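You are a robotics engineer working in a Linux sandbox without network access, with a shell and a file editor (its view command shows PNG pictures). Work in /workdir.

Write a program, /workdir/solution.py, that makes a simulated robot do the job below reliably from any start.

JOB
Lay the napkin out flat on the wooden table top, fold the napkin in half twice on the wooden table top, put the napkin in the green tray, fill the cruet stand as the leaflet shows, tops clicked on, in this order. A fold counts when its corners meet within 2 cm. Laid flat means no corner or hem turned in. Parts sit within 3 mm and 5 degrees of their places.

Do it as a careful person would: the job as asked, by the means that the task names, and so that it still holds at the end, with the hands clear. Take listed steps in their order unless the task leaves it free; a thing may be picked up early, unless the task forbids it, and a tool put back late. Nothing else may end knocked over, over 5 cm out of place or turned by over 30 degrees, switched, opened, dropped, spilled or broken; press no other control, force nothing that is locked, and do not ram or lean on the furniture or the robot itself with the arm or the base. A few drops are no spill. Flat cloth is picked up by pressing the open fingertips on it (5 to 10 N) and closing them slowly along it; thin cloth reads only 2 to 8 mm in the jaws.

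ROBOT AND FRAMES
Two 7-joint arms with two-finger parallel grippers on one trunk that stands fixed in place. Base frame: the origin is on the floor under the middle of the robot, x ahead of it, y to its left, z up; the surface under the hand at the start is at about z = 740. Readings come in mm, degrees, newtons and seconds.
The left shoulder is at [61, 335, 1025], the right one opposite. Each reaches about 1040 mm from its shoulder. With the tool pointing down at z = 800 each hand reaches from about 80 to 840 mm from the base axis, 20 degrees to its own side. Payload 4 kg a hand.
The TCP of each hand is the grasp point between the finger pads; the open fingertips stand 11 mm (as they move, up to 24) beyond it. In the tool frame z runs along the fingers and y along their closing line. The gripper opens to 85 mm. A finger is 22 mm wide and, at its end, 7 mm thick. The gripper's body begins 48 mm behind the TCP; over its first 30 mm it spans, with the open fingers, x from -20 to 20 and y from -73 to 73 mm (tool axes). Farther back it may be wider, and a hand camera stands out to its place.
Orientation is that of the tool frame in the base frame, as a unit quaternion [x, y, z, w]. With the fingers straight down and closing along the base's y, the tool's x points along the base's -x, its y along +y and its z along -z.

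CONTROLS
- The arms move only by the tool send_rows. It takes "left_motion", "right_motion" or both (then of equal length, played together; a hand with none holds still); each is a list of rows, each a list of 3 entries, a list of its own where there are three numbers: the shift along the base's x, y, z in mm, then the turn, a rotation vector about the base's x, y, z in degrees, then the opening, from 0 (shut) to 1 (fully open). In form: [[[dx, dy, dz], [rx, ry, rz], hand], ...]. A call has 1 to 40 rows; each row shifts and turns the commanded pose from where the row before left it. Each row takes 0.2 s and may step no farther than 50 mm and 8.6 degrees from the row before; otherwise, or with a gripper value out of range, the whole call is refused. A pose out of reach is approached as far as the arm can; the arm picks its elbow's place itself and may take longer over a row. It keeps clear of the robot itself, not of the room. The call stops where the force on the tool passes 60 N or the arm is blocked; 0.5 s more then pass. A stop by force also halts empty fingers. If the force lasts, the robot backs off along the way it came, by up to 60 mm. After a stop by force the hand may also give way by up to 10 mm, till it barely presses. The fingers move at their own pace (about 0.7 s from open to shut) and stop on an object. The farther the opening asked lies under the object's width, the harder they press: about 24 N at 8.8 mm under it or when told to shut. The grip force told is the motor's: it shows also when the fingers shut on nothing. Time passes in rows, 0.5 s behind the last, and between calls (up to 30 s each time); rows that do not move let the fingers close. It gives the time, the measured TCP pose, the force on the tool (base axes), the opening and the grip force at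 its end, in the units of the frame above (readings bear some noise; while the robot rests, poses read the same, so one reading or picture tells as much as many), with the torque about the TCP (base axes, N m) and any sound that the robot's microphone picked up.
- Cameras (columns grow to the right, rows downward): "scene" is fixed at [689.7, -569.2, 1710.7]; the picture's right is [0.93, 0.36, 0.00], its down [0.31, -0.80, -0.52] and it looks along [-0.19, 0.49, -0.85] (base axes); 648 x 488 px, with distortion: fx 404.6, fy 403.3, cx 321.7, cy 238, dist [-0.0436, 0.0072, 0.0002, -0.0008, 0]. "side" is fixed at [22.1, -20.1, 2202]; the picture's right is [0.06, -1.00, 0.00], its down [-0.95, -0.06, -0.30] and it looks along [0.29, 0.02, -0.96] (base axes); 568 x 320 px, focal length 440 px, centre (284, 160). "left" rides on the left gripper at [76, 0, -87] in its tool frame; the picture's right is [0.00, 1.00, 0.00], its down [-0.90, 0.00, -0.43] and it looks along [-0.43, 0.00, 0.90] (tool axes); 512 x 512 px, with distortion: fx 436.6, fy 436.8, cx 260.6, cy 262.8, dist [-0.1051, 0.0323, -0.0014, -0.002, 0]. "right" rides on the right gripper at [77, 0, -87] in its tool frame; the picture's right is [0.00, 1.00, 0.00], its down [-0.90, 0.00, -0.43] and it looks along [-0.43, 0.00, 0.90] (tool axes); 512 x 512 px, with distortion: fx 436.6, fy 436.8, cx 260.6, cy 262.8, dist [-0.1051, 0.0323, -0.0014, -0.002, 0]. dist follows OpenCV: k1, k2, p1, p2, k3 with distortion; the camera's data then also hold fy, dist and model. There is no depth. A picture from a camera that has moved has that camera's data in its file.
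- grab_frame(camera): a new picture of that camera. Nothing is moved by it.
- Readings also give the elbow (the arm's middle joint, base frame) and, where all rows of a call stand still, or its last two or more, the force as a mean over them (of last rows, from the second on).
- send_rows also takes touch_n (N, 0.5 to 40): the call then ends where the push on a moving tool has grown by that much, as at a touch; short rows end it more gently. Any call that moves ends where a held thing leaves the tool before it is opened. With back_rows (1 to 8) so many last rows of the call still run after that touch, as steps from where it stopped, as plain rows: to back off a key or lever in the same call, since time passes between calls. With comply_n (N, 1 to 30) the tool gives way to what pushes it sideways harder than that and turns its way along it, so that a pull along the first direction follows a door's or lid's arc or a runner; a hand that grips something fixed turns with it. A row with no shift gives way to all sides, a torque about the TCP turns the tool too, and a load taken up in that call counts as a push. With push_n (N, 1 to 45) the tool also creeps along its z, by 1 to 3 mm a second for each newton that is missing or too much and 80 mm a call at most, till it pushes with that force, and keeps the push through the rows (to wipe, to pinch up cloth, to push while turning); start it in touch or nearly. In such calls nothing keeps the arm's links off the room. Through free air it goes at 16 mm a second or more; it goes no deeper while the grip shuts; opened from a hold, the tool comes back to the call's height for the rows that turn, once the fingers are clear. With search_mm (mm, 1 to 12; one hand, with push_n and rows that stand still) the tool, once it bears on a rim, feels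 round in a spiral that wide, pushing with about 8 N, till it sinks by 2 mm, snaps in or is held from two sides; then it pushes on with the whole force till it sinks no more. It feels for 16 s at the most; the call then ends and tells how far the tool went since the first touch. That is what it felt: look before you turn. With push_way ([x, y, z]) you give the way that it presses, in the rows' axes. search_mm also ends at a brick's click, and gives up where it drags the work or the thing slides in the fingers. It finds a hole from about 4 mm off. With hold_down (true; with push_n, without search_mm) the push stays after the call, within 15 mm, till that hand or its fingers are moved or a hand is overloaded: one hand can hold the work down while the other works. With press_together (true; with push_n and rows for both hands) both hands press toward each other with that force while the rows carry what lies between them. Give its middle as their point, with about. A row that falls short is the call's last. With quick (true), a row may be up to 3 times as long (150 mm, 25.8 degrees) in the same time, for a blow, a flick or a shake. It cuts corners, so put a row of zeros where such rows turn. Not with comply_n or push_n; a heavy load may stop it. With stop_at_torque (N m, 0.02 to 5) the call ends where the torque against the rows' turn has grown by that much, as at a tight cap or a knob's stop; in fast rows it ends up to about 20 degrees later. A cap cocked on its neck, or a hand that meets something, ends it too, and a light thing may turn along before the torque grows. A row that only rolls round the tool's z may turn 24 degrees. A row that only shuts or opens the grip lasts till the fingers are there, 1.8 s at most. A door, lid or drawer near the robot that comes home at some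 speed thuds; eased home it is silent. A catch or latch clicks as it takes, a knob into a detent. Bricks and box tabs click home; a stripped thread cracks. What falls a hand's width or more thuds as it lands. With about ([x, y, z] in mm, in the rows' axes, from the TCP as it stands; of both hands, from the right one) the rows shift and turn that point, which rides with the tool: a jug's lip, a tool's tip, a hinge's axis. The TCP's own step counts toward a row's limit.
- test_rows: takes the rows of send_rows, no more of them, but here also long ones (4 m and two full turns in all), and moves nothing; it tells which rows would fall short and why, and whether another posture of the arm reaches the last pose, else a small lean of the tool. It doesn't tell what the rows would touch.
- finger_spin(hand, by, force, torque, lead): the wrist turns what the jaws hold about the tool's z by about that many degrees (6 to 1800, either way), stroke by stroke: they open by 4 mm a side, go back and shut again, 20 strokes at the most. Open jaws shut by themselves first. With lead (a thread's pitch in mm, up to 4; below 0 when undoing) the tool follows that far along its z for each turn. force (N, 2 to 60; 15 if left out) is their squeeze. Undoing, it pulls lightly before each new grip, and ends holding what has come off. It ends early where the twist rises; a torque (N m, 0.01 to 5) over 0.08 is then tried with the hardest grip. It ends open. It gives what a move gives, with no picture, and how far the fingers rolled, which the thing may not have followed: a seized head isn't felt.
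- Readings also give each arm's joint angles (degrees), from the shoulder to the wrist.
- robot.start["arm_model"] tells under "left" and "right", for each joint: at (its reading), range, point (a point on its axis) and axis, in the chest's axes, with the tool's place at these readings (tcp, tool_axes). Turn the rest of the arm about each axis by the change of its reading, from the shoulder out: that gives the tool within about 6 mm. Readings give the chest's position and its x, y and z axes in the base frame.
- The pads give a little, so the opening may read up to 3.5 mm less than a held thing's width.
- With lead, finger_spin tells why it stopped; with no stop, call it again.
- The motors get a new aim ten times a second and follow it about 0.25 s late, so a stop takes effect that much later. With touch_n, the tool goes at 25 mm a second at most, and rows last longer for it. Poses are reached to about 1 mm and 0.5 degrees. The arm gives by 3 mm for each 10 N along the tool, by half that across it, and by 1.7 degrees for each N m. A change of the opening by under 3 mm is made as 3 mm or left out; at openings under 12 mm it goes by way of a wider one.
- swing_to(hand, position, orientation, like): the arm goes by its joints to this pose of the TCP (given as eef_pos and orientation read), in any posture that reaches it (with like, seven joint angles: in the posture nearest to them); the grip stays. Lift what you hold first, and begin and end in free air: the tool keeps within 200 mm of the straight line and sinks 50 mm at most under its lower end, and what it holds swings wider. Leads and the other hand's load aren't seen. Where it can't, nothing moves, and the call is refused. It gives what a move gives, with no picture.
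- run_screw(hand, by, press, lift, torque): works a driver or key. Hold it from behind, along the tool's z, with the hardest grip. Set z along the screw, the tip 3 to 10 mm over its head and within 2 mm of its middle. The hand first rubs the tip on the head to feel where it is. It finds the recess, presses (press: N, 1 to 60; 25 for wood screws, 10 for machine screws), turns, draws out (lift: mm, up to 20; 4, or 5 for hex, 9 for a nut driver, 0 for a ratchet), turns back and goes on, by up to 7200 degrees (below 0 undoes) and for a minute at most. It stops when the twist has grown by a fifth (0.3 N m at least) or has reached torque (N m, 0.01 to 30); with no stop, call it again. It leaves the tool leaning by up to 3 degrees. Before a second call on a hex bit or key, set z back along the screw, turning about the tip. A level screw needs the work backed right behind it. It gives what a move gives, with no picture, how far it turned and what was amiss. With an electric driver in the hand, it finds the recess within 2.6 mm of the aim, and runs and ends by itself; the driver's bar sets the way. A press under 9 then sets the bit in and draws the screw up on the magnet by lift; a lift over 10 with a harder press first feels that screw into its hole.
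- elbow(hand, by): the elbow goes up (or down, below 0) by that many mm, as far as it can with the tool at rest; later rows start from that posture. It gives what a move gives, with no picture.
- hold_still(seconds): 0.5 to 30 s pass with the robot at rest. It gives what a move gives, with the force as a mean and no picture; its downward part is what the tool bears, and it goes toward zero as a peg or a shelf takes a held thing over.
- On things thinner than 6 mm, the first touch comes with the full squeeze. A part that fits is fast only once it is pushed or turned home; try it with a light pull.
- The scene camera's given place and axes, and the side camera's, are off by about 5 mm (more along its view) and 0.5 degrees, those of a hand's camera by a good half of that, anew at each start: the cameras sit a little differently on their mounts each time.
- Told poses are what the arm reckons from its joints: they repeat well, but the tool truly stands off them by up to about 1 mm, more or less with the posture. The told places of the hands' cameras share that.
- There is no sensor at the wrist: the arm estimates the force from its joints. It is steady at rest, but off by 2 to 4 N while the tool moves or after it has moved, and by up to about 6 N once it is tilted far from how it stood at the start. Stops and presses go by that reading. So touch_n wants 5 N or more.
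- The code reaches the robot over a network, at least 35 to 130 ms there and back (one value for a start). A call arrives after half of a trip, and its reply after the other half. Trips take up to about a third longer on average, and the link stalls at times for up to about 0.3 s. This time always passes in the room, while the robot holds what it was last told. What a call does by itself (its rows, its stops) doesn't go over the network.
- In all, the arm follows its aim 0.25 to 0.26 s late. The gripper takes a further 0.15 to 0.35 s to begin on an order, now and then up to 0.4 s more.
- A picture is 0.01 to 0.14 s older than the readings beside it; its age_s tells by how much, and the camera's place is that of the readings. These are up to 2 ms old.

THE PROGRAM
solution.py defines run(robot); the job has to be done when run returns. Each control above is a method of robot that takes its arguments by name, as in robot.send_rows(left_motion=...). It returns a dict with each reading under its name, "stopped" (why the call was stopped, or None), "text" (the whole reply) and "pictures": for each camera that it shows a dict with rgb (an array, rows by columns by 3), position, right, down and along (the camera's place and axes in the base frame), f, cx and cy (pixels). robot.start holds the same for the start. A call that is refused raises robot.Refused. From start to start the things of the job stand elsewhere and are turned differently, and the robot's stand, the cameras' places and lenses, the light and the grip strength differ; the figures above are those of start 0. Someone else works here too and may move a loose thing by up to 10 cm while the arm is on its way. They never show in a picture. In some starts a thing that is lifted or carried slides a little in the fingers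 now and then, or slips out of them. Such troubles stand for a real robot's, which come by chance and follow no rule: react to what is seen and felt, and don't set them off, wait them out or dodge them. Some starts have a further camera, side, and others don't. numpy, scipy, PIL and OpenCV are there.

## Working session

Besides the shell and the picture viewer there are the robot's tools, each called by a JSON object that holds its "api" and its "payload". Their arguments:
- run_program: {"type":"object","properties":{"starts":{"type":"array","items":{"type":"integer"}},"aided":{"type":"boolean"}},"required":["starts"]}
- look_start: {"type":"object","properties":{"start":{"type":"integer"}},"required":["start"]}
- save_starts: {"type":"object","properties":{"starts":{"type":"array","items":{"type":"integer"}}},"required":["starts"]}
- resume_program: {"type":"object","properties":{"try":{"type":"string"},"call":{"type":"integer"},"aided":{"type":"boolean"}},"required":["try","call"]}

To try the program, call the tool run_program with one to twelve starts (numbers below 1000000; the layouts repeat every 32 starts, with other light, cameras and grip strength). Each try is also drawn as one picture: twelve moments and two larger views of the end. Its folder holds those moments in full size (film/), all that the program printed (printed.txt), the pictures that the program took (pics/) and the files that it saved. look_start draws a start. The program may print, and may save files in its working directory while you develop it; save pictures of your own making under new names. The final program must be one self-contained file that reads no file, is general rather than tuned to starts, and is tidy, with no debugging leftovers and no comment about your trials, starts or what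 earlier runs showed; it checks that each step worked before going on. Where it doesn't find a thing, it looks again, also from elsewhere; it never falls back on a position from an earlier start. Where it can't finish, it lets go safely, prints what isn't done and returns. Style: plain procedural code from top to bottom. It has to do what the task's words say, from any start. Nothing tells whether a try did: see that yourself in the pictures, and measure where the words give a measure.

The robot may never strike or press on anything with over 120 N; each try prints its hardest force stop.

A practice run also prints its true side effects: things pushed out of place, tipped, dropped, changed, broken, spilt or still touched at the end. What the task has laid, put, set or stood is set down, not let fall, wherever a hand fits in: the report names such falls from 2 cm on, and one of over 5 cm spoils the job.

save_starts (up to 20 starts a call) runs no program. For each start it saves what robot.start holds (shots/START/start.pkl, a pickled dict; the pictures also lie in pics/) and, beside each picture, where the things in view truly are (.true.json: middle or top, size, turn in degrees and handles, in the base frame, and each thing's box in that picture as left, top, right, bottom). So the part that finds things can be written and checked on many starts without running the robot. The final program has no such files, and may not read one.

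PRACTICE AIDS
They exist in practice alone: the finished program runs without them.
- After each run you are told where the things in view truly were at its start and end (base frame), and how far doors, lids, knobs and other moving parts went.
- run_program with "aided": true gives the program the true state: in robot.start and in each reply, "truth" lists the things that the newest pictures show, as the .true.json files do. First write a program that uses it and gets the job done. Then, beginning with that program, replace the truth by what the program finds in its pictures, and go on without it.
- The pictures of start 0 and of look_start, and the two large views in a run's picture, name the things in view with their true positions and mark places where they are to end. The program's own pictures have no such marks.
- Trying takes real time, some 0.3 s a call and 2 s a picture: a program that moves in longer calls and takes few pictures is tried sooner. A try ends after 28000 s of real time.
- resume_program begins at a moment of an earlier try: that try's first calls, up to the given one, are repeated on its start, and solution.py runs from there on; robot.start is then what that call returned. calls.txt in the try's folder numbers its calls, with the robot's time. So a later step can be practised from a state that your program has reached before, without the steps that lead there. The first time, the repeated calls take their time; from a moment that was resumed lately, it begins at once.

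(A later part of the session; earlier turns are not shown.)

```bash
cd /workdir; cat dev/p5_parts.py
```

```text
# ---------------------------------------------------------------- handling the parts

# The leaflet, seen from above: oil, cheese, chili and vinegar stand anticlockwise in the wells.
WELLS = {"oil cruet": 0, "cheese shaker": 1, "chili shaker": 2, "vinegar cruet": 3}
CAPS = {"first pourer": "oil cruet", "second pourer": "vinegar cruet", "first top": "cheese shaker", "second top": "chili shaker"}
# Where the fingers cross a part's axis, how far their tips pass it, and how deep the part goes into its place.
GRIP = {"cruet": (56.0, 10.0), "shaker": (46.0, 10.0), "pourer": (9.0, 7.0), "top": (8.0, 5.5)}
SINKS = {"cruet": 21.0, "shaker": 21.0, "pourer": 10.0, "top": 10.0}
# The least score at which a part counts as seen in its place.
SEATED = {"cruet": 0.38, "shaker": 0.4, "pourer": 0.33, "top": 0.7}


def seat_of(name):
    """Where the foot of a part belongs."""
    if name in CAPS:
        return seat_of(CAPS[name]) + UP * (height_of(CAPS[name]) - SINKS[KINDS[name]])
    stand = state["stand"]
    well = stand["foot"][:2] + direction(stand["yaw"] + 45 + 90 * WELLS[name]) * WELL_SPACING / np.sqrt(2)
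    return at_height(well, stand["foot"][2] + STAND[2] - SINKS[KINDS[name]])


def tilt_of(axis):
    return np.degrees(np.arccos(np.clip(axis[2], -1, 1)))


def ways_to_take(axis, to_set_upright):
    """Orientations of the hand that close squarely on a part, with how awkward each is."""
    toward, tilt = heading(axis), tilt_of(axis)
    if tilt < 45:
        tipped = turn(unit(np.cross(UP, axis)) * tilt)
        return [(abs(pitch) / 2, tipped @ tool_axes(yaw, direction(yaw) * pitch))
                for yaw in range(0, 360, 15) for pitch in (0, 10, -10, 20, -20, 30, -30)]
    if to_set_upright:
        return [((tilt - lean) / 15, tool_axes(yaw, -direction(toward) * lean))
                for yaw in (toward, toward + 180) for lean in (0, 15, 30, 45, 60) if tilt - lean < 100]
    return [(abs(pitch) / 6 + abs(roll) / 2, turn(axis * roll) @ tool_axes(yaw, direction(yaw) * pitch))
            for yaw in (toward, toward + 180) for pitch in (0, 15, -15, 30, -30) for roll in (0, 8, -8, 16, -16)]


def as_held(name, part, point, axes):
    """A part in the frame of the hand that has closed on it, with balls that cover it."""
    foot, axis = (part["foot"] - point) @ axes * [1, 0, 1], unit(part["axis"] @ axes * [1, 0, 1])
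    load = [(*(foot + axis * along), radius) for radius, low, high in SHAPES[KINDS[name]]
            for along in np.linspace(low + min(radius, high - low) / 2, high - 3, 4)]
    return {"name": name, "foot": foot, "axis": axis, "load": np.array(load)}


def pose_to_put(held, foot, yaw, lying=False):
    """The hand's pose that has the held part's foot at a point, upright or lying."""
    pitch = np.degrees(np.arctan2(held["axis"][0], -held["axis"][2]))
    axes = tool_axes(yaw, direction(yaw) * (pitch - lying * np.copysign(90, pitch)))
    return foot - axes @ held["foot"], axes


def yaws_to_seat(held):
    """The yaws at which the hand has room to set the held part in its place, the best first."""
    name, plans = held["name"], []
    for yaw in range(0, 360, 15):
        point, axes = pose_to_put(held, seat_of(name), yaw)
        poses = [(point + UP * up, axes) for up in (0, 30, 70)]
        if all(comfortable("right", *pose) for pose in poses):
            room = hand_room(poses, 2 * radius_of(name) + 12, [name, CAPS.get(name)])
            plans += [(abs(wrap(yaw - bearing("right", point))) / 40 - min(room, 12), yaw)] * (room > 0)
    return [yaw for _, yaw in sorted(plans)]


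def plan_grasps(name, part, to_set_upright):
    """Poses and openings that take a part, those with the most room about first."""
    along, past = GRIP[KINDS[name]]
    width = 2 * radius_of(name)
    to_turn_up = to_set_upright and tilt_of(part["axis"]) > 45
    plans = []
    for awkward, axes in ways_to_take(part["axis"], to_set_upright):
        point = part["foot"] + part["axis"] * along + axes[:, 2] * (past - fingertip_reach(width))
        if not comfortable("right", point, axes) or to_turn_up and len(yaws_to_seat(as_held(name, part, point, axes))) < 2:
            continue
        swing = abs(wrap(yaw_and_lean(axes)[0] - bearing("right", point)))
        options = []
        for spare in (22, 11):
            lift = max(2.0 - min(floor_room(point, axes, width), floor_room(point, axes, width + spare)), 0)
            poses = [eased("right", point + UP * (lift + up), axes) for up in (0, 20, 50, 100)]
            room = hand_room(poses, width + spare, [name])
            if room > (2 if to_turn_up else -3) and lift < 9:
                options.append((awkward + swing / 40 + 1.5 * lift - min(room, 10) - spare / 4, poses[0], width + spare))
        plans += sorted(options, key=lambda plan: plan[0])[:1]
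    return [plan[1:] for plan in sorted(plans, key=lambda plan: plan[0])]


def take(name, to_set_upright):
    """Closes the hand on a part and lifts it a little. Returns how it sits in the hand, or None if it is not to be had."""
    part = state[name]
    top = max(part["foot"][2], (part["foot"] + part["axis"] * height_of(name))[2]) + radius_of(name) * np.hypot(*part["axis"][:2])
    for (point, axes), width in plan_grasps(name, part, to_set_upright)[:6]:
        state["grip"]["right"] = width
        above = eased("right", at_height(point, max(top + 36, point[2] + 25)), axes)
        if not travel("right", *above) and in_reach(path_to({"right": (point, axes)})):
            break
    else:
        return None
    if move("right", point + UP * 14, axes, speed=10) or move("right", point, axes, speed=5, touch_n=9):
        if position("right")[2] > point[2] + 3:
            raise Lost
    set_grip(["right"], [0])
    if not -(11 if KINDS[name] == "pourer" else 4.5) < opening("right") - 2 * radius_of(name) < 2.5:
        raise Lost
    held = state["held"] = as_held(name, part, position("right"), orientation("right"))
    carry_on(shift(["right"], UP * 18, 8))
    return held


def carry_on(stopped):
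    """Ends the carrying of a thing that is no longer in the hand, or has run into something."""
    if stopped or opening("right") < 12:
        raise Lost


def let_go(held):
    del state["held"]
    set_grip(["right"], [2 * radius_of(held["name"]) + 12])
    withdraw("right", 55)


def put_down(held, point, axes):
    """Sets the held part down with the hand at a pose; False if the arm cannot get there."""
    name = held["name"]
    stopped = travel("right", point + UP * 18, axes, 35, [name], held["load"])
    if stopped == OUT_OF_REACH:
        return False
    carry_on(stopped)
    move("right", point - UP * 7, speed=4, touch_n=6)
    point, axes = position("right"), orientation("right")
    state[name] = {"foot": point + axes @ held["foot"], "axis": axes @ held["axis"]}
    let_go(held)
    return True


def set_aside(held, clear_of_work=None):
    """Puts the held part down in a free place: a bottle upright if the grip allows it, else as it was taken."""
    name = held["name"]
    lying = tilt_of(state[name]["axis"]) > 45 and (name in CAPS or held["axis"][2] > -0.8)
    radius = height_of(name) / 2 + 8 if lying else radius_of(name)
    for spot in free_spots(middle_of(name), radius, [name], clear_of_work and clear_of_work + radius)[:400:4]:
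        for yaw in yaw_and_lean(orientation("right"))[0] + np.array([0, 45, -45, 90, -90]):
            axis = pose_to_put(held, spot, yaw, lying)[1] @ held["axis"]
            pose = pose_to_put(held, spot + lying * (UP * radius_of(name) - axis * height_of(name) / 2), yaw, lying)
            if comfortable("right", *pose) and hand_room([pose], 2 * radius_of(name) + 12, [name]) > 5 and put_down(held, *pose):
                return
    raise Unfinished(f"there is no free place for the {name}")


def lay_ready(held):
    """Lays the held part where, and the way round that, the hand can take it to set it upright."""
    name = held["name"]
    for spot in free_spots(state["board"]["foot"] + [-20, 230, 0], height_of(name) / 2 + 8, [name])[:600:20]:
        for toward in sorted(range(-180, 180, 20), key=lambda toward: abs(wrap(toward - bearing("right", spot) + 100))):
            axis = at_height(direction(toward), 0)
            part = {"foot": spot + UP * radius_of(name) - axis * height_of(name) / 2, "axis": axis}
            pose = pose_to_put(held, part["foot"], toward + 180 * (held["axis"][0] < 0), lying=True)
            if comfortable("right", *pose) and len(plan_grasps(name, part, True)) > 1 and put_down(held, *pose):
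                return
    set_aside(held)
    raise Unfinished(f"there is no room to set the {name} upright")


def pick_up(name, to_set_upright):
    """Takes a loose part; one that lies badly for being set upright is first laid ready."""
    for _ in range(3):
        if name not in state:
            survey([name])
        plans = plan_grasps(name, state[name], False)
        locate(name, yaw_and_lean(plans[0][0][1])[0] if plans else bearing("right", middle_of(name)))
        held = take(name, to_set_upright)
        if held:
            return held
        held = to_set_upright and tilt_of(state[name]["axis"]) > 45 and take(name, False)
        if not held:
            break
        lay_ready(held)
    raise Unfinished(f"the hand cannot get at the {name}")


def foot_height(held):
    return (position("right") + orientation("right") @ held["foot"])[2]


def hover_over_seat(held, offset):
    """Brings the held part just over its place. Returns the hand's yaw there, or None."""
    name = held["name"]
    for yaw in yaws_to_seat(held)[:6]:
        entry = seat_of(name) + offset + UP * SINKS[KINDS[name]]
        stopped = travel("right", *pose_to_put(held, entry + UP * 28, yaw), 30, [name], held["load"])
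        if stopped != OUT_OF_REACH:
            carry_on(stopped)
            if in_reach(path_to({"right": pose_to_put(held, seat_of(name), yaw)})):
                carry_on(move("right", *pose_to_put(held, entry + UP * 8, yaw), speed=10))
                return yaw
    return None


def fit_in(held):
    """Lowers the held part into its well or onto its bottle; it lets go only when the part is in."""
    name = held["name"]
    sinks = SINKS[KINDS[name]]
    for attempt in range(3):
        locate_stand((yaws_to_seat(held) + [0])[0], [name], held["load"])
        seat, offset = seat_of(name), at_height(direction(180 * attempt) * 2.5 * (attempt > 0), 0)
        yaw = hover_over_seat(held, offset)
        if yaw is None:
            break
        move("right", *pose_to_put(held, seat + offset - UP * 5, yaw), speed=4, touch_n=7)
        if foot_height(held) > seat[2] + 0.2 * sinks and opening("right") > 12:
            set_grip(["right"], [state["grip"]["right"]] * 5, push_n=10, search_mm=5, push_way=[0, 0, -1])
        carry_on(None)
        if -4 < foot_height(held) - seat[2] < 0.28 * sinks:
            return let_go(held)
        carry_on(shift(["right"], UP * 40, 10))
    raise Lost


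def press_home(name):
    """Presses a pourer or top with the fingertips until it clicks."""
    seat, clicks = seat_of(name), state["clicks"]
    point = seat + UP * (SHAPES[KINDS[name]][0][2] + fingertip_reach(14))
    options = [eased("right", point, tool_axes(yaw))[1] for yaw in bearing("right", seat) + np.arange(-90, 91, 15)]
    options.sort(key=lambda axes: -hand_room([(point, axes)], 14, [name, CAPS[name]]))
    state["grip"]["right"] = 14.0
    if all(travel("right", point + UP * 40, axes) for axes in options):
        raise Unfinished(f"the hand cannot get at the {name} to press it on")
    move("right", point + UP * 8, speed=10)
    move("right", point - UP * 5, speed=4, touch_n=6)
    for force in (25, 35, 44):
        if state["clicks"] == clicks and abs(position("right")[2] - point[2]) < 16:
            set_grip(["right"], [14] * 6, push_n=force)
    withdraw("right", 55)


def recover():
    """After a miss or a slip: sets down what the hand still has, lifts it and looks over the table anew."""
    if "held" in state and abs(opening("right") - 2 * radius_of(state["held"]["name"])) < 10:
        try:
            set_aside(state["held"])
        except (Lost, Unfinished):
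            shift(["right"], UP * (TABLE + 20 - position("right")[2]), 5, touch_n=6)
    state.pop("held", None)
    set_grip(["right"], [min(max(opening("right") + 12, 50), FULL_OPENING)])
    withdraw("right", 60, 15)
    state["reply"] = state["robot"].hold_still(seconds=1.5)
    survey()


def persist(step, *arguments):
    for _ in range(5):
        try:
            return step(*arguments)
        except Lost:
            recover()
    raise Unfinished(f"{step.__name__.replace('_', ' ')} failed again and again")


def sits_in_place(name):
    """Whether any of a few looks from outside the stand shows the part in its place."""
    seat, kind = seat_of(name), KINDS[name]
    feet = seat + np.mgrid[-4:5, -4:5, :1].reshape(3, -1).T
    for swing in (0, 60, -60):
        picture = look_closely(seat + UP * MIDDLE[kind], heading(seat - state["stand"]["foot"]) + swing)
        match, in_view = part_match(picture, name, feet, np.tile(UP, (len(feet), 1)), 1.0)
        if (match * (in_view > 0.5)).max() > SEATED[kind]:
            return True
    return False


def note_placed(name):
    state["placed"].append(name)
    state[name] = {"foot": seat_of(name), "axis": UP}


def mount(name):
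    """Puts a part in its place. A bottle has to be seen there, and a pourer or top has to be heard to click."""
    held = pick_up(name, True)
    clicks = state["clicks"]
    fit_in(held)
    note_placed(name)
    for _ in range(3):
        if name in CAPS and state["clicks"] == clicks:
            press_home(name)
        locate_stand(yaw_and_lean(orientation("right"))[0])
        if name in CAPS and state["clicks"] > clicks:
            return
        if not sits_in_place(name):
            state["placed"].remove(name)
            del state[name]
            survey()
            if name in state or name in CAPS:
                raise Lost
            note_placed(name)
        if name not in CAPS:
            return
    raise Unfinished(f"the {name} did not click on")


def in_work_area(name):
    part = state[name]
    ends = np.array([part["foot"], part["foot"] + part["axis"] * height_of(name)])
    return outside_work_area(ends[:, :2]).min() < radius_of(name) + (45 if ends[:, 2].max() > TABLE + 60 else 12)


def park_part(name):
    if name in state and in_work_area(name):
        set_aside(pick_up(name, False), 50)


def stand_is_parked():
    stand = state["stand"]
    corners = stand["foot"][:2] + direction(stand["yaw"] + 45 + np.arange(4) * 90).T * STAND[0] / np.sqrt(2)
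    level = board_distance(stand["foot"][:2]) < -25 or board_distance(corners).min() > 2 and board_distance(stand["foot"][:2]) > 68
    return level and outside_work_area(corners).min() > 5 and 355 < distance(stand["foot"], SHOULDER["right"]) < 560


def park_stand():
    """Takes the stand by two opposite wells and sets it level, clear of the work area."""
    for _ in range(3):
        point = state["stand"]["foot"] + UP * 31
        poses = [eased("right", point, tool_axes(state["stand"]["yaw"] + 45 + 90 * quarter)) for quarter in range(4)]
        poses = [pose for pose in poses if comfortable("right", *pose)]
        axes = max(poses, key=lambda pose: min(hand_room([pose], FULL_OPENING, ["stand"]), 12)
                   - abs(wrap(yaw_and_lean(pose[1])[0] - bearing("right", point))) / 40)[1]
        state["grip"]["right"] = FULL_OPENING
        locate_stand(yaw_and_lean(axes)[0])
        if stand_is_parked():
            return
        stand = state["stand"]
        yaw = stand["yaw"] + 45 + 90 * round((yaw_and_lean(axes)[0] - stand["yaw"] - 45) / 90)
        point, axes = eased("right", stand["foot"] + UP * 31, tool_axes(yaw))
        point = at_height(point - 20 * axes[:, 2], point[2])
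        if travel("right", point + UP * 35, axes):
            raise Lost
        move("right", point + UP * 12, speed=10)
        move("right", point, speed=5, touch_n=8)
        if position("right")[2] > point[2] + 4:
            raise Lost
        set_grip(["right"], [0])
        if abs(opening("right") - 50.5) > 4:
            raise Lost
        hold = position("right")[2] - stand["foot"][2]
        load = np.array([(x, y, hold - 16, 15) for x in range(-80, 81, 16) for y in range(-80, 81, 16) if abs(x) + abs(y) <= 80], float)
        carry_on(shift(["right"], UP * 16, 8))
        for spot in free_spots(stand["foot"], 94, ["stand"], 105)[:200:20]:
            if travel("right", spot + UP * (hold + 16), axes, 20, ["stand"], load) != OUT_OF_REACH:
                break
        shift(["right"], UP * (TABLE + hold - 8 - position("right")[2]), 4, touch_n=6)
        stand["foot"] = position("right") - UP * hold
        set_grip(["right"], [62])
        withdraw("right", 50)
    raise Unfinished("the stand could not be set aside")


def fill_stand():
    """The leaflet's order: cruets, shakers, pourers, tops."""
    rest("left")
    survey()
    persist(park_stand)
    for name in KINDS:
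        if name in CAPS and CAPS[name] not in state["placed"]:
            print(f"Not done: mounting the {name} (its bottle is not in the stand)")
        else:
            attempt(f"mounting the {name}", persist, mount, name)
```

```bash
cd /workdir; cat dev/p4_survey.py; cat dev/p2_room.py
```

```text
# ---------------------------------------------------------------- keeping track of things

# The least score at which a thing counts as seen.
SURE = {"cruet": 0.4, "shaker": 0.42, "top": 0.62, "pourer": 0.5, "stand": 0.16}
# Places over the table, from the board's middle, from which the right camera looks for things.
VIEWPOINTS = [(40, -220), (40, 120), (-90, -60), (190, -120), (-90, -330), (20, 330), (190, -380)]
REST = {"left": np.array([480.0, 400.0, 1050.0]), "right": np.array([480.0, -430.0, 1050.0])}


def rest(hand):
    """Takes an empty hand to its place of rest, and its arm back to a plain posture if it has wound itself up."""
    state["grip"][hand] = FULL_OPENING
    stuck = travel(hand, REST[hand], tool_axes(0.0))
    if stuck:
        withdraw(hand, max(1020 - position(hand)[2], 0))
    joints = reading(hand, "joint angles")
    if (stuck or min(joints[1], joints[5]) < 0 or abs(joints[4]) > 100) and position(hand)[2] > 960:
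        pose = {"position": REST[hand].tolist(), "orientation": Rotation.from_matrix(tool_axes(0.0)).as_quat().tolist()}
        state["reply"] = state["robot"].swing_to(hand=hand, **pose, like=[0, 20, 0, 80, 0, 80, 0])


def view_from(hand, xy, away=490.0, yaw=None):
    """A picture of a place on the table from as nearly straight above as the arm allows."""
    state["grip"][hand] = FULL_OPENING
    outward = direction(bearing(hand, xy))
    for tilt in sorted(range(-45, 46, 5), key=abs):
        lean = -outward * tilt
        pose = looking_down(at_height(xy, TABLE) - away * tool_axes(0.0, lean)[:, 2], heading(outward) if yaw is None else yaw, lean)
        if comfortable(hand, *pose) and hand_room([pose], FULL_OPENING) > 20 and not travel(hand, *pose):
            break
    return look(hand)


def view_aslant(hand, picture):
    """A second picture of what a picture shows, from some way to one side."""
    aim = on_level(picture, [picture["cx"], picture["cy"]], TABLE)[0]
    for side in (90, 45, 270, 135, 315, 0, 180, 225):
        along = turn(at_height(direction(side + 90), 0) * 20) @ picture["along"]
        pose = looking_down(aim - along * 520, 0.0, unit(along[:2]) * np.degrees(np.arccos(-along[2])))
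        if comfortable(hand, *pose) and hand_room([pose], FULL_OPENING) > 20 and not travel(hand, *pose):
            break
    return look(hand)


def look_closely(point, yaw, ignore=(), load=None):
    """A picture of a point from the nearest that has room, with the camera on the side `yaw` if it can be."""
    poses = []
    for swing in sorted(range(-180, 180, 30), key=abs):
        for away in (170, 230):
            axes = tool_axes(yaw + swing)
            for _ in range(3):
                axes = eased("right", point - axes @ [-40, 0, away], axes)[1]
            pose = point - axes @ [-40, 0, away], axes
            if comfortable("right", *pose):
                poses.append((min(hand_room([pose], state["grip"]["right"], ignore, load), 20), pose))
    for _, pose in sorted(poses, key=lambda entry: -entry[0])[:6]:
        stopped = travel("right", *pose, ignore=ignore, load=load)
        if stopped != OUT_OF_REACH:
            if stopped and load is not None:
                raise Lost
            return look("right")
    raise Unfinished("a thing lies out of the right hand's reach")


def sightings(pictures, name):
    """The places where the pictures show a loose part of this name's kind, the surest first."""
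    places = [middle_of(name)[:2]] if name in state else []
    places += [place for picture in pictures for place in likely_places(picture, name)]
    avoid = [(state["stand"]["foot"], STAND[0] / 2)] if "stand" in state else []
    found = []
    for part in find_part(pictures, name, places, avoid):
        part["middle"] = part["foot"] + part["axis"] * MIDDLE[KINDS[name]]
        if part["score"] > SURE[KINDS[name]] and all(distance(part["middle"], other["middle"]) > 16 for other in found):
            found.append(part)
    return found


def twin_of(name):
    return next((other for other in KINDS if other != name and KINDS[other] == KINDS[name] and name.split()[1] == other.split()[1]
                 and KINDS[name] in ("top", "pourer")), None)


def note_parts(pictures):
    """Notes where the pictures show the parts that are still loose."""
    loose = [name for name in KINDS if name not in state["placed"]]
    for name in loose:
        twins = [other for other in loose if other in (name, twin_of(name))]
        if name == twins[0]:
            found = sightings(pictures, name)
            for other in twins:
                state.pop(other, None)
            state.update(zip(twins, found))


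def note_stand(stand):
    """Keeps the count of the wells as the stand is seen anew."""
    if "stand" in state:
        stand["yaw"] = state["stand"]["yaw"] + wrap(stand["yaw"] - state["stand"]["yaw"], 90)
    state["stand"] = stand
    for name in state["placed"]:
        state[name] = {"foot": seat_of(name), "axis": UP}


def survey(wanted=(), pictures=()):
    """Looks over the table, and on from other places as long as a wanted thing is missing."""
    pictures = list(pictures)
    for count, offset in enumerate(VIEWPOINTS, 1):
        pictures.append(view_from("right", state["board"]["foot"][:2] + offset))
        if count >= 2:
            stand = search_stand(pictures)
            if stand["score"] > SURE["stand"]:
                note_stand(stand)
            note_parts(pictures)
            if all(name in state for name in wanted):
                return pictures
    raise Unfinished("not found: " + ", ".join(name for name in wanted if name not in state))


def first_look():
    """Finds the board, the tray and the leaflet from high above, then all the loose things."""
    follow(path_to({"left": (np.array([450.0, 200.0, 1200.0]), tool_axes(bearing("left", [450, 200]))),
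                    "right": (np.array([450.0, -450.0, 1200.0]), tool_axes(bearing("right", [450, -450])))}))
    for hand in HANDS:
        raise_elbow(hand)
    pictures = []
    for x, left, right in ((570, 130, -500), (600, 230, -380), (570, 40, -600)):
        follow(path_to({"left": looking_down(np.array([x, left, 1400.0])), "right": looking_down(np.array([x, right, 1400.0]))}))
        pictures += [look(hand) for hand in HANDS]
        state["board"] = find_patch(pictures, "grey", BOARD, TABLE + BOARD[2], np.array([500, -375]), 200, (-4, 0, 4))
        near = state["board"]["foot"][:2] + [-80, 610]
        state["tray"] = find_patch(pictures, "tray", TRAY, TABLE + TRAY[2] - 2, near, 150, range(-30, 31, 5))
        state["leaflet"] = find_leaflet(pictures)
        if all(state[name]["score"] > 0.45 for name in ("board", "tray", "leaflet")):
            break
    else:
        raise Unfinished("the board, the tray or the leaflet was not found")
    rest("left")
    survey((), pictures)


def locate(name, yaw):
    """Fixes the place of a loose part from close by; searches for it if it is no longer where it was."""
    state["grip"]["right"] = FULL_OPENING
    for _ in range(5):
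        if name not in state:
            survey([name])
        expected, twin = middle_of(name), twin_of(name)
        found = sightings([look_closely(expected, yaw)], name)
        if twin in state and len(found) == 1 and distance(found[0]["middle"], middle_of(twin)) < 12 < distance(found[0]["middle"], expected):
            found = []
        if not found:
            del state[name]
            continue
        found.sort(key=lambda part: distance(part["middle"], expected))
        state[name] = found[0]
        if len(found) > 1 and twin and twin not in state["placed"]:
            state[twin] = found[1]
        if distance(found[0]["middle"], expected) < 35:
            return
    raise Unfinished(f"the {name} was not found")


def locate_stand(yaw, ignore=(), load=None):
    """Fixes the stand's place from close by; with a load in the hand it only notes a clear change."""
    for _ in range(4):
        expected = state["stand"]
        pictures = [look_closely(expected["foot"] + UP * (STAND[2] + 40 * bool(state["placed"])), yaw, ignore, load)]
        stand = find_stand(pictures, grid_about(expected["foot"], 8, 4, expected["yaw"] + np.arange(-4, 5, 4)))
        wider = find_stand(pictures, grid_about(expected["foot"], 112, 7, range(0, 90, 9))) if stand["score"] < 0.22 else stand
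        if wider["score"] > max(stand["score"] + 0.05, SURE["stand"]):
            note_stand(wider)
        elif stand["score"] > SURE["stand"] or load is not None:
            if load is None:
                note_stand(stand)
            return
        else:
            survey()
            yaw += 60
    raise Unfinished("the stand was not found")


# ---------------------------------------------------------------- keeping clear

TABLE = 740.0
TABLE_SIZE, TABLE_MIDDLE = np.array([800.0, 1280.0]), np.array([160.0, 140.0])
BOARD = np.array([340.0, 230.0, 8.0])
STAND = np.array([132.0, 132.0, 26.0])
TRAY = np.array([220.0, 220.0, 22.0])
LEAFLET_WIDTH, LEAFLET_HEIGHT, LEAFLET_DEPTH, LEAFLET_LEAN = 420.0, 265.0, 193.0, 34.0
WELL_SPACING, WELL_RADIUS = 68.0, 23.25
OUT_OF_REACH = "out of reach"

# Each kind of part as cylinders (radius, from, to) along its axis, and where the fingertips take it.
SHAPES = {"cruet": [(22.5, 0, 72), (16.0, 72, 84), (9.3, 84, 108)], "shaker": [(22.5, 0, 72)],
          "pourer": [(13.0, 0, 16), (4.5, 16, 26), (2.4, 26, 40)], "top": [(22.5, 0, 16)]}
MIDDLE = {"cruet": 44.0, "shaker": 36.0, "pourer": 7.0, "top": 16.0}
KINDS = {"oil cruet": "cruet", "vinegar cruet": "cruet", "cheese shaker": "shaker", "chili shaker": "shaker",
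         "first pourer": "pourer", "second pourer": "pourer", "first top": "top", "second top": "top"}


def radius_of(name):
    return SHAPES[KINDS[name]][0][0]


def height_of(name):
    return SHAPES[KINDS[name]][-1][2]


def middle_of(name):
    return state[name]["foot"] + state[name]["axis"] * MIDDLE[KINDS[name]]


def local(thing, points):
    """Points in the level frame of a thing with a foot and a yaw."""
    return (np.asarray(points, float) - thing["foot"]) @ turn([0.0, 0.0, thing["yaw"]])


def box_distance(offsets, half_sizes):
    excess = np.abs(offsets) - half_sizes
    return np.linalg.norm(np.maximum(excess, 0), axis=-1) + np.minimum(excess.max(-1), 0)


def board_distance(xy):
    """How far points lie outside the serving board; below zero on it."""
    points = np.concatenate([xy, np.zeros_like(xy[..., :1])], -1)
    return box_distance(local(state["board"], points)[..., :2], BOARD[:2] / 2)


def floor_at(xy):
    return TABLE + BOARD[2] * (board_distance(np.asarray(xy, float)[..., :2]) < 0)


def room_at(points, ignore=()):
    """The distance from each point to the nearest thing on the table, or to the walls at its far and right edges."""
    leaflet = local(state["leaflet"], points)
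    face = leaflet @ [-np.cos(np.radians(LEAFLET_LEAN)), 0.0, np.sin(np.radians(LEAFLET_LEAN))]
    block = box_distance(leaflet - [LEAFLET_DEPTH / 2, 0, 0], [LEAFLET_DEPTH / 2, LEAFLET_WIDTH / 2, LEAFLET_HEIGHT])
    from_middle = (points[..., :2] - state["board"]["foot"][:2] - TABLE_MIDDLE) * [1, -1]
    room = np.minimum(np.maximum(face, block), (TABLE_SIZE / 2 - from_middle).min(-1))
    for name, size in (("tray", TRAY), ("stand", STAND)):
        if name in state and name not in ignore:
            room = np.minimum(room, box_distance(local(state[name], points), size * [0.5, 0.5, 1.0]))
    for name, kind in KINDS.items():
        if name in state and name not in ignore:
            offsets = points - state[name]["foot"]
            along = offsets @ state[name]["axis"]
            across = np.linalg.norm(offsets - along[..., None] * state[name]["axis"], axis=-1)
            for radius, low, high in SHAPES[kind]:
                inside = np.stack([across, along - (low + high) / 2], -1)
                room = np.minimum(room, box_distance(inside, [radius, (high - low) / 2]))
    return room


def hand_balls(width):
    """Balls (x, y, z, radius) in the tool frame that cover the hand at an opening."""
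    tip, half = fingertip_reach(width), width / 2
    finger = [(6, 3.5, 5, 5), (6, 3.5, 17, 5), (6, 5, 29, 6), (7, 12, 45, 11), (7, 18, 62, 13)]
    balls = [(a * x, b * (half + y), tip - back, radius) for x, y, back, radius in finger for a in (1, -1) for b in (1, -1)]
    balls += [(0, y, -68, 21) for y in (-40, 0, 40)]
    balls += [(0, 0, z, 45) for z in (-115, -150, -190, -230, -270, -310)]
    return np.array(balls + [(80, 0, -100, 32), (45, 0, -195, 45)], float)


def hand_room(poses, width, ignore=(), load=None):
    """The least room that the hand, and balls that it carries, have at any of the poses."""
    balls = hand_balls(width) if load is None else np.vstack([hand_balls(width), load])
    points = np.array([point + balls[:, :3] @ axes.T for point, axes in poses])
    over_table = np.where(balls[:, 3] > 25, points[..., 2] - TABLE - BOARD[2], np.inf)
    return float((np.minimum(room_at(points, ignore), over_table) - balls[:, 3]).min())


def floor_room(point, axes, width):
    """How far the hand stays above the table and the board."""
    balls = hand_balls(width)
    centres = point + balls[:, :3] @ axes.T
    floor = TABLE + BOARD[2] * (board_distance(centres[:, :2]) < balls[:, 3] + 1)
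    return float((centres[:, 2] - balls[:, 3] - floor).min())


def way_to(hand, point, axes, ignore=(), load=None):
    """Stops that lead up, across and down to a pose, no higher than it takes to clear everything."""
    start, start_axes = position(hand), orientation(hand)
    farther, nearer = (start, point) if start[0] > point[0] else (point, start)
    ways = []
    for level in np.arange(min(start[2], point[2]), 1150.0, 15.0):
        first = eased(hand, at_height(start, max(level, start[2])), start_axes)
        last = eased(hand, at_height(point, max(level, point[2])), axes)
        corner = eased(hand, np.array([nearer[0], farther[1], max(first[0][2], last[0][2])]), axes if farther is point else start_axes)
        for stops in ([last], [corner, last]):
            crossing = route([{hand: pose} for pose in stops], 25.0, {hand: first})[hand]
            room = hand_room([first] + crossing, state["grip"][hand], ignore, load)
            if not all(wrist_in_range(hand, *pose, slack=10) for pose in crossing):
                room = min(room, 10) - 5
            ways.append((room, ([first] if level > start[2] else []) + stops + ([(point, axes)] if level > point[2] else [])))
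            if room > 14:
                return ways[-1][1]
    return max(ways, key=lambda way: way[0])[1]


def travel(hand, point, axes, speed=45.0, ignore=(), load=None):
    """Takes a hand to a pose over the things in its way. Returns why it is not there, or None."""
    raise_elbow(hand)
    paths = route([{hand: pose} for pose in way_to(hand, point, axes, ignore, load)], speed)
    if not in_reach(paths):
        return OUT_OF_REACH
    return follow(paths) or (None if stands_at(hand, point, axes) else OUT_OF_REACH)


def withdraw(hand, height, speed=20.0):
    """Lifts an empty hand."""
    goal = eased(hand, position(hand) + UP * height, orientation(hand))
    if move(hand, *goal, speed=speed):
        move(hand, *goal, speed=speed)


def outside_work_area(xy):
    """How far points lie to the right of the strip between the board and the tray, where the napkin is folded."""
    return BOARD[1] / 2 - local(state["board"], np.c_[xy, np.zeros(len(xy))])[:, 1]


def free_spots(near, radius, ignore=(), clear_of_work=None):
    """Level places with room for a thing and for the hand that takes it again, the nearest to a point first."""
    board = state["board"]["foot"]
    grid = np.stack(np.meshgrid(board[0] + np.arange(-200, 300, 8.0), board[1] + np.arange(-460, 460, 8.0)), -1).reshape(-1, 2)
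    table = box_distance(grid - board[:2] - TABLE_MIDDLE, TABLE_SIZE / 2) < -radius - 25
    reach = np.linalg.norm(grid - SHOULDER["right"][:2], axis=1)
    level = (board_distance(grid) > radius + 4) | (board_distance(grid) < -min(radius, 50) - 4)
    grid = grid[level & table & (reach > 280 + radius) & (reach < 630 - radius)]
    if clear_of_work is not None:
        grid = grid[outside_work_area(grid) > clear_of_work]
    points = np.c_[grid, floor_at(grid)]
    crowding = np.maximum(max(radius + 25, 68) - room_at(points + 10 * UP, ignore), 0)
    return points[np.argsort(np.linalg.norm(grid - near[:2], axis=1) + crowding ** 2 / 3)]
```

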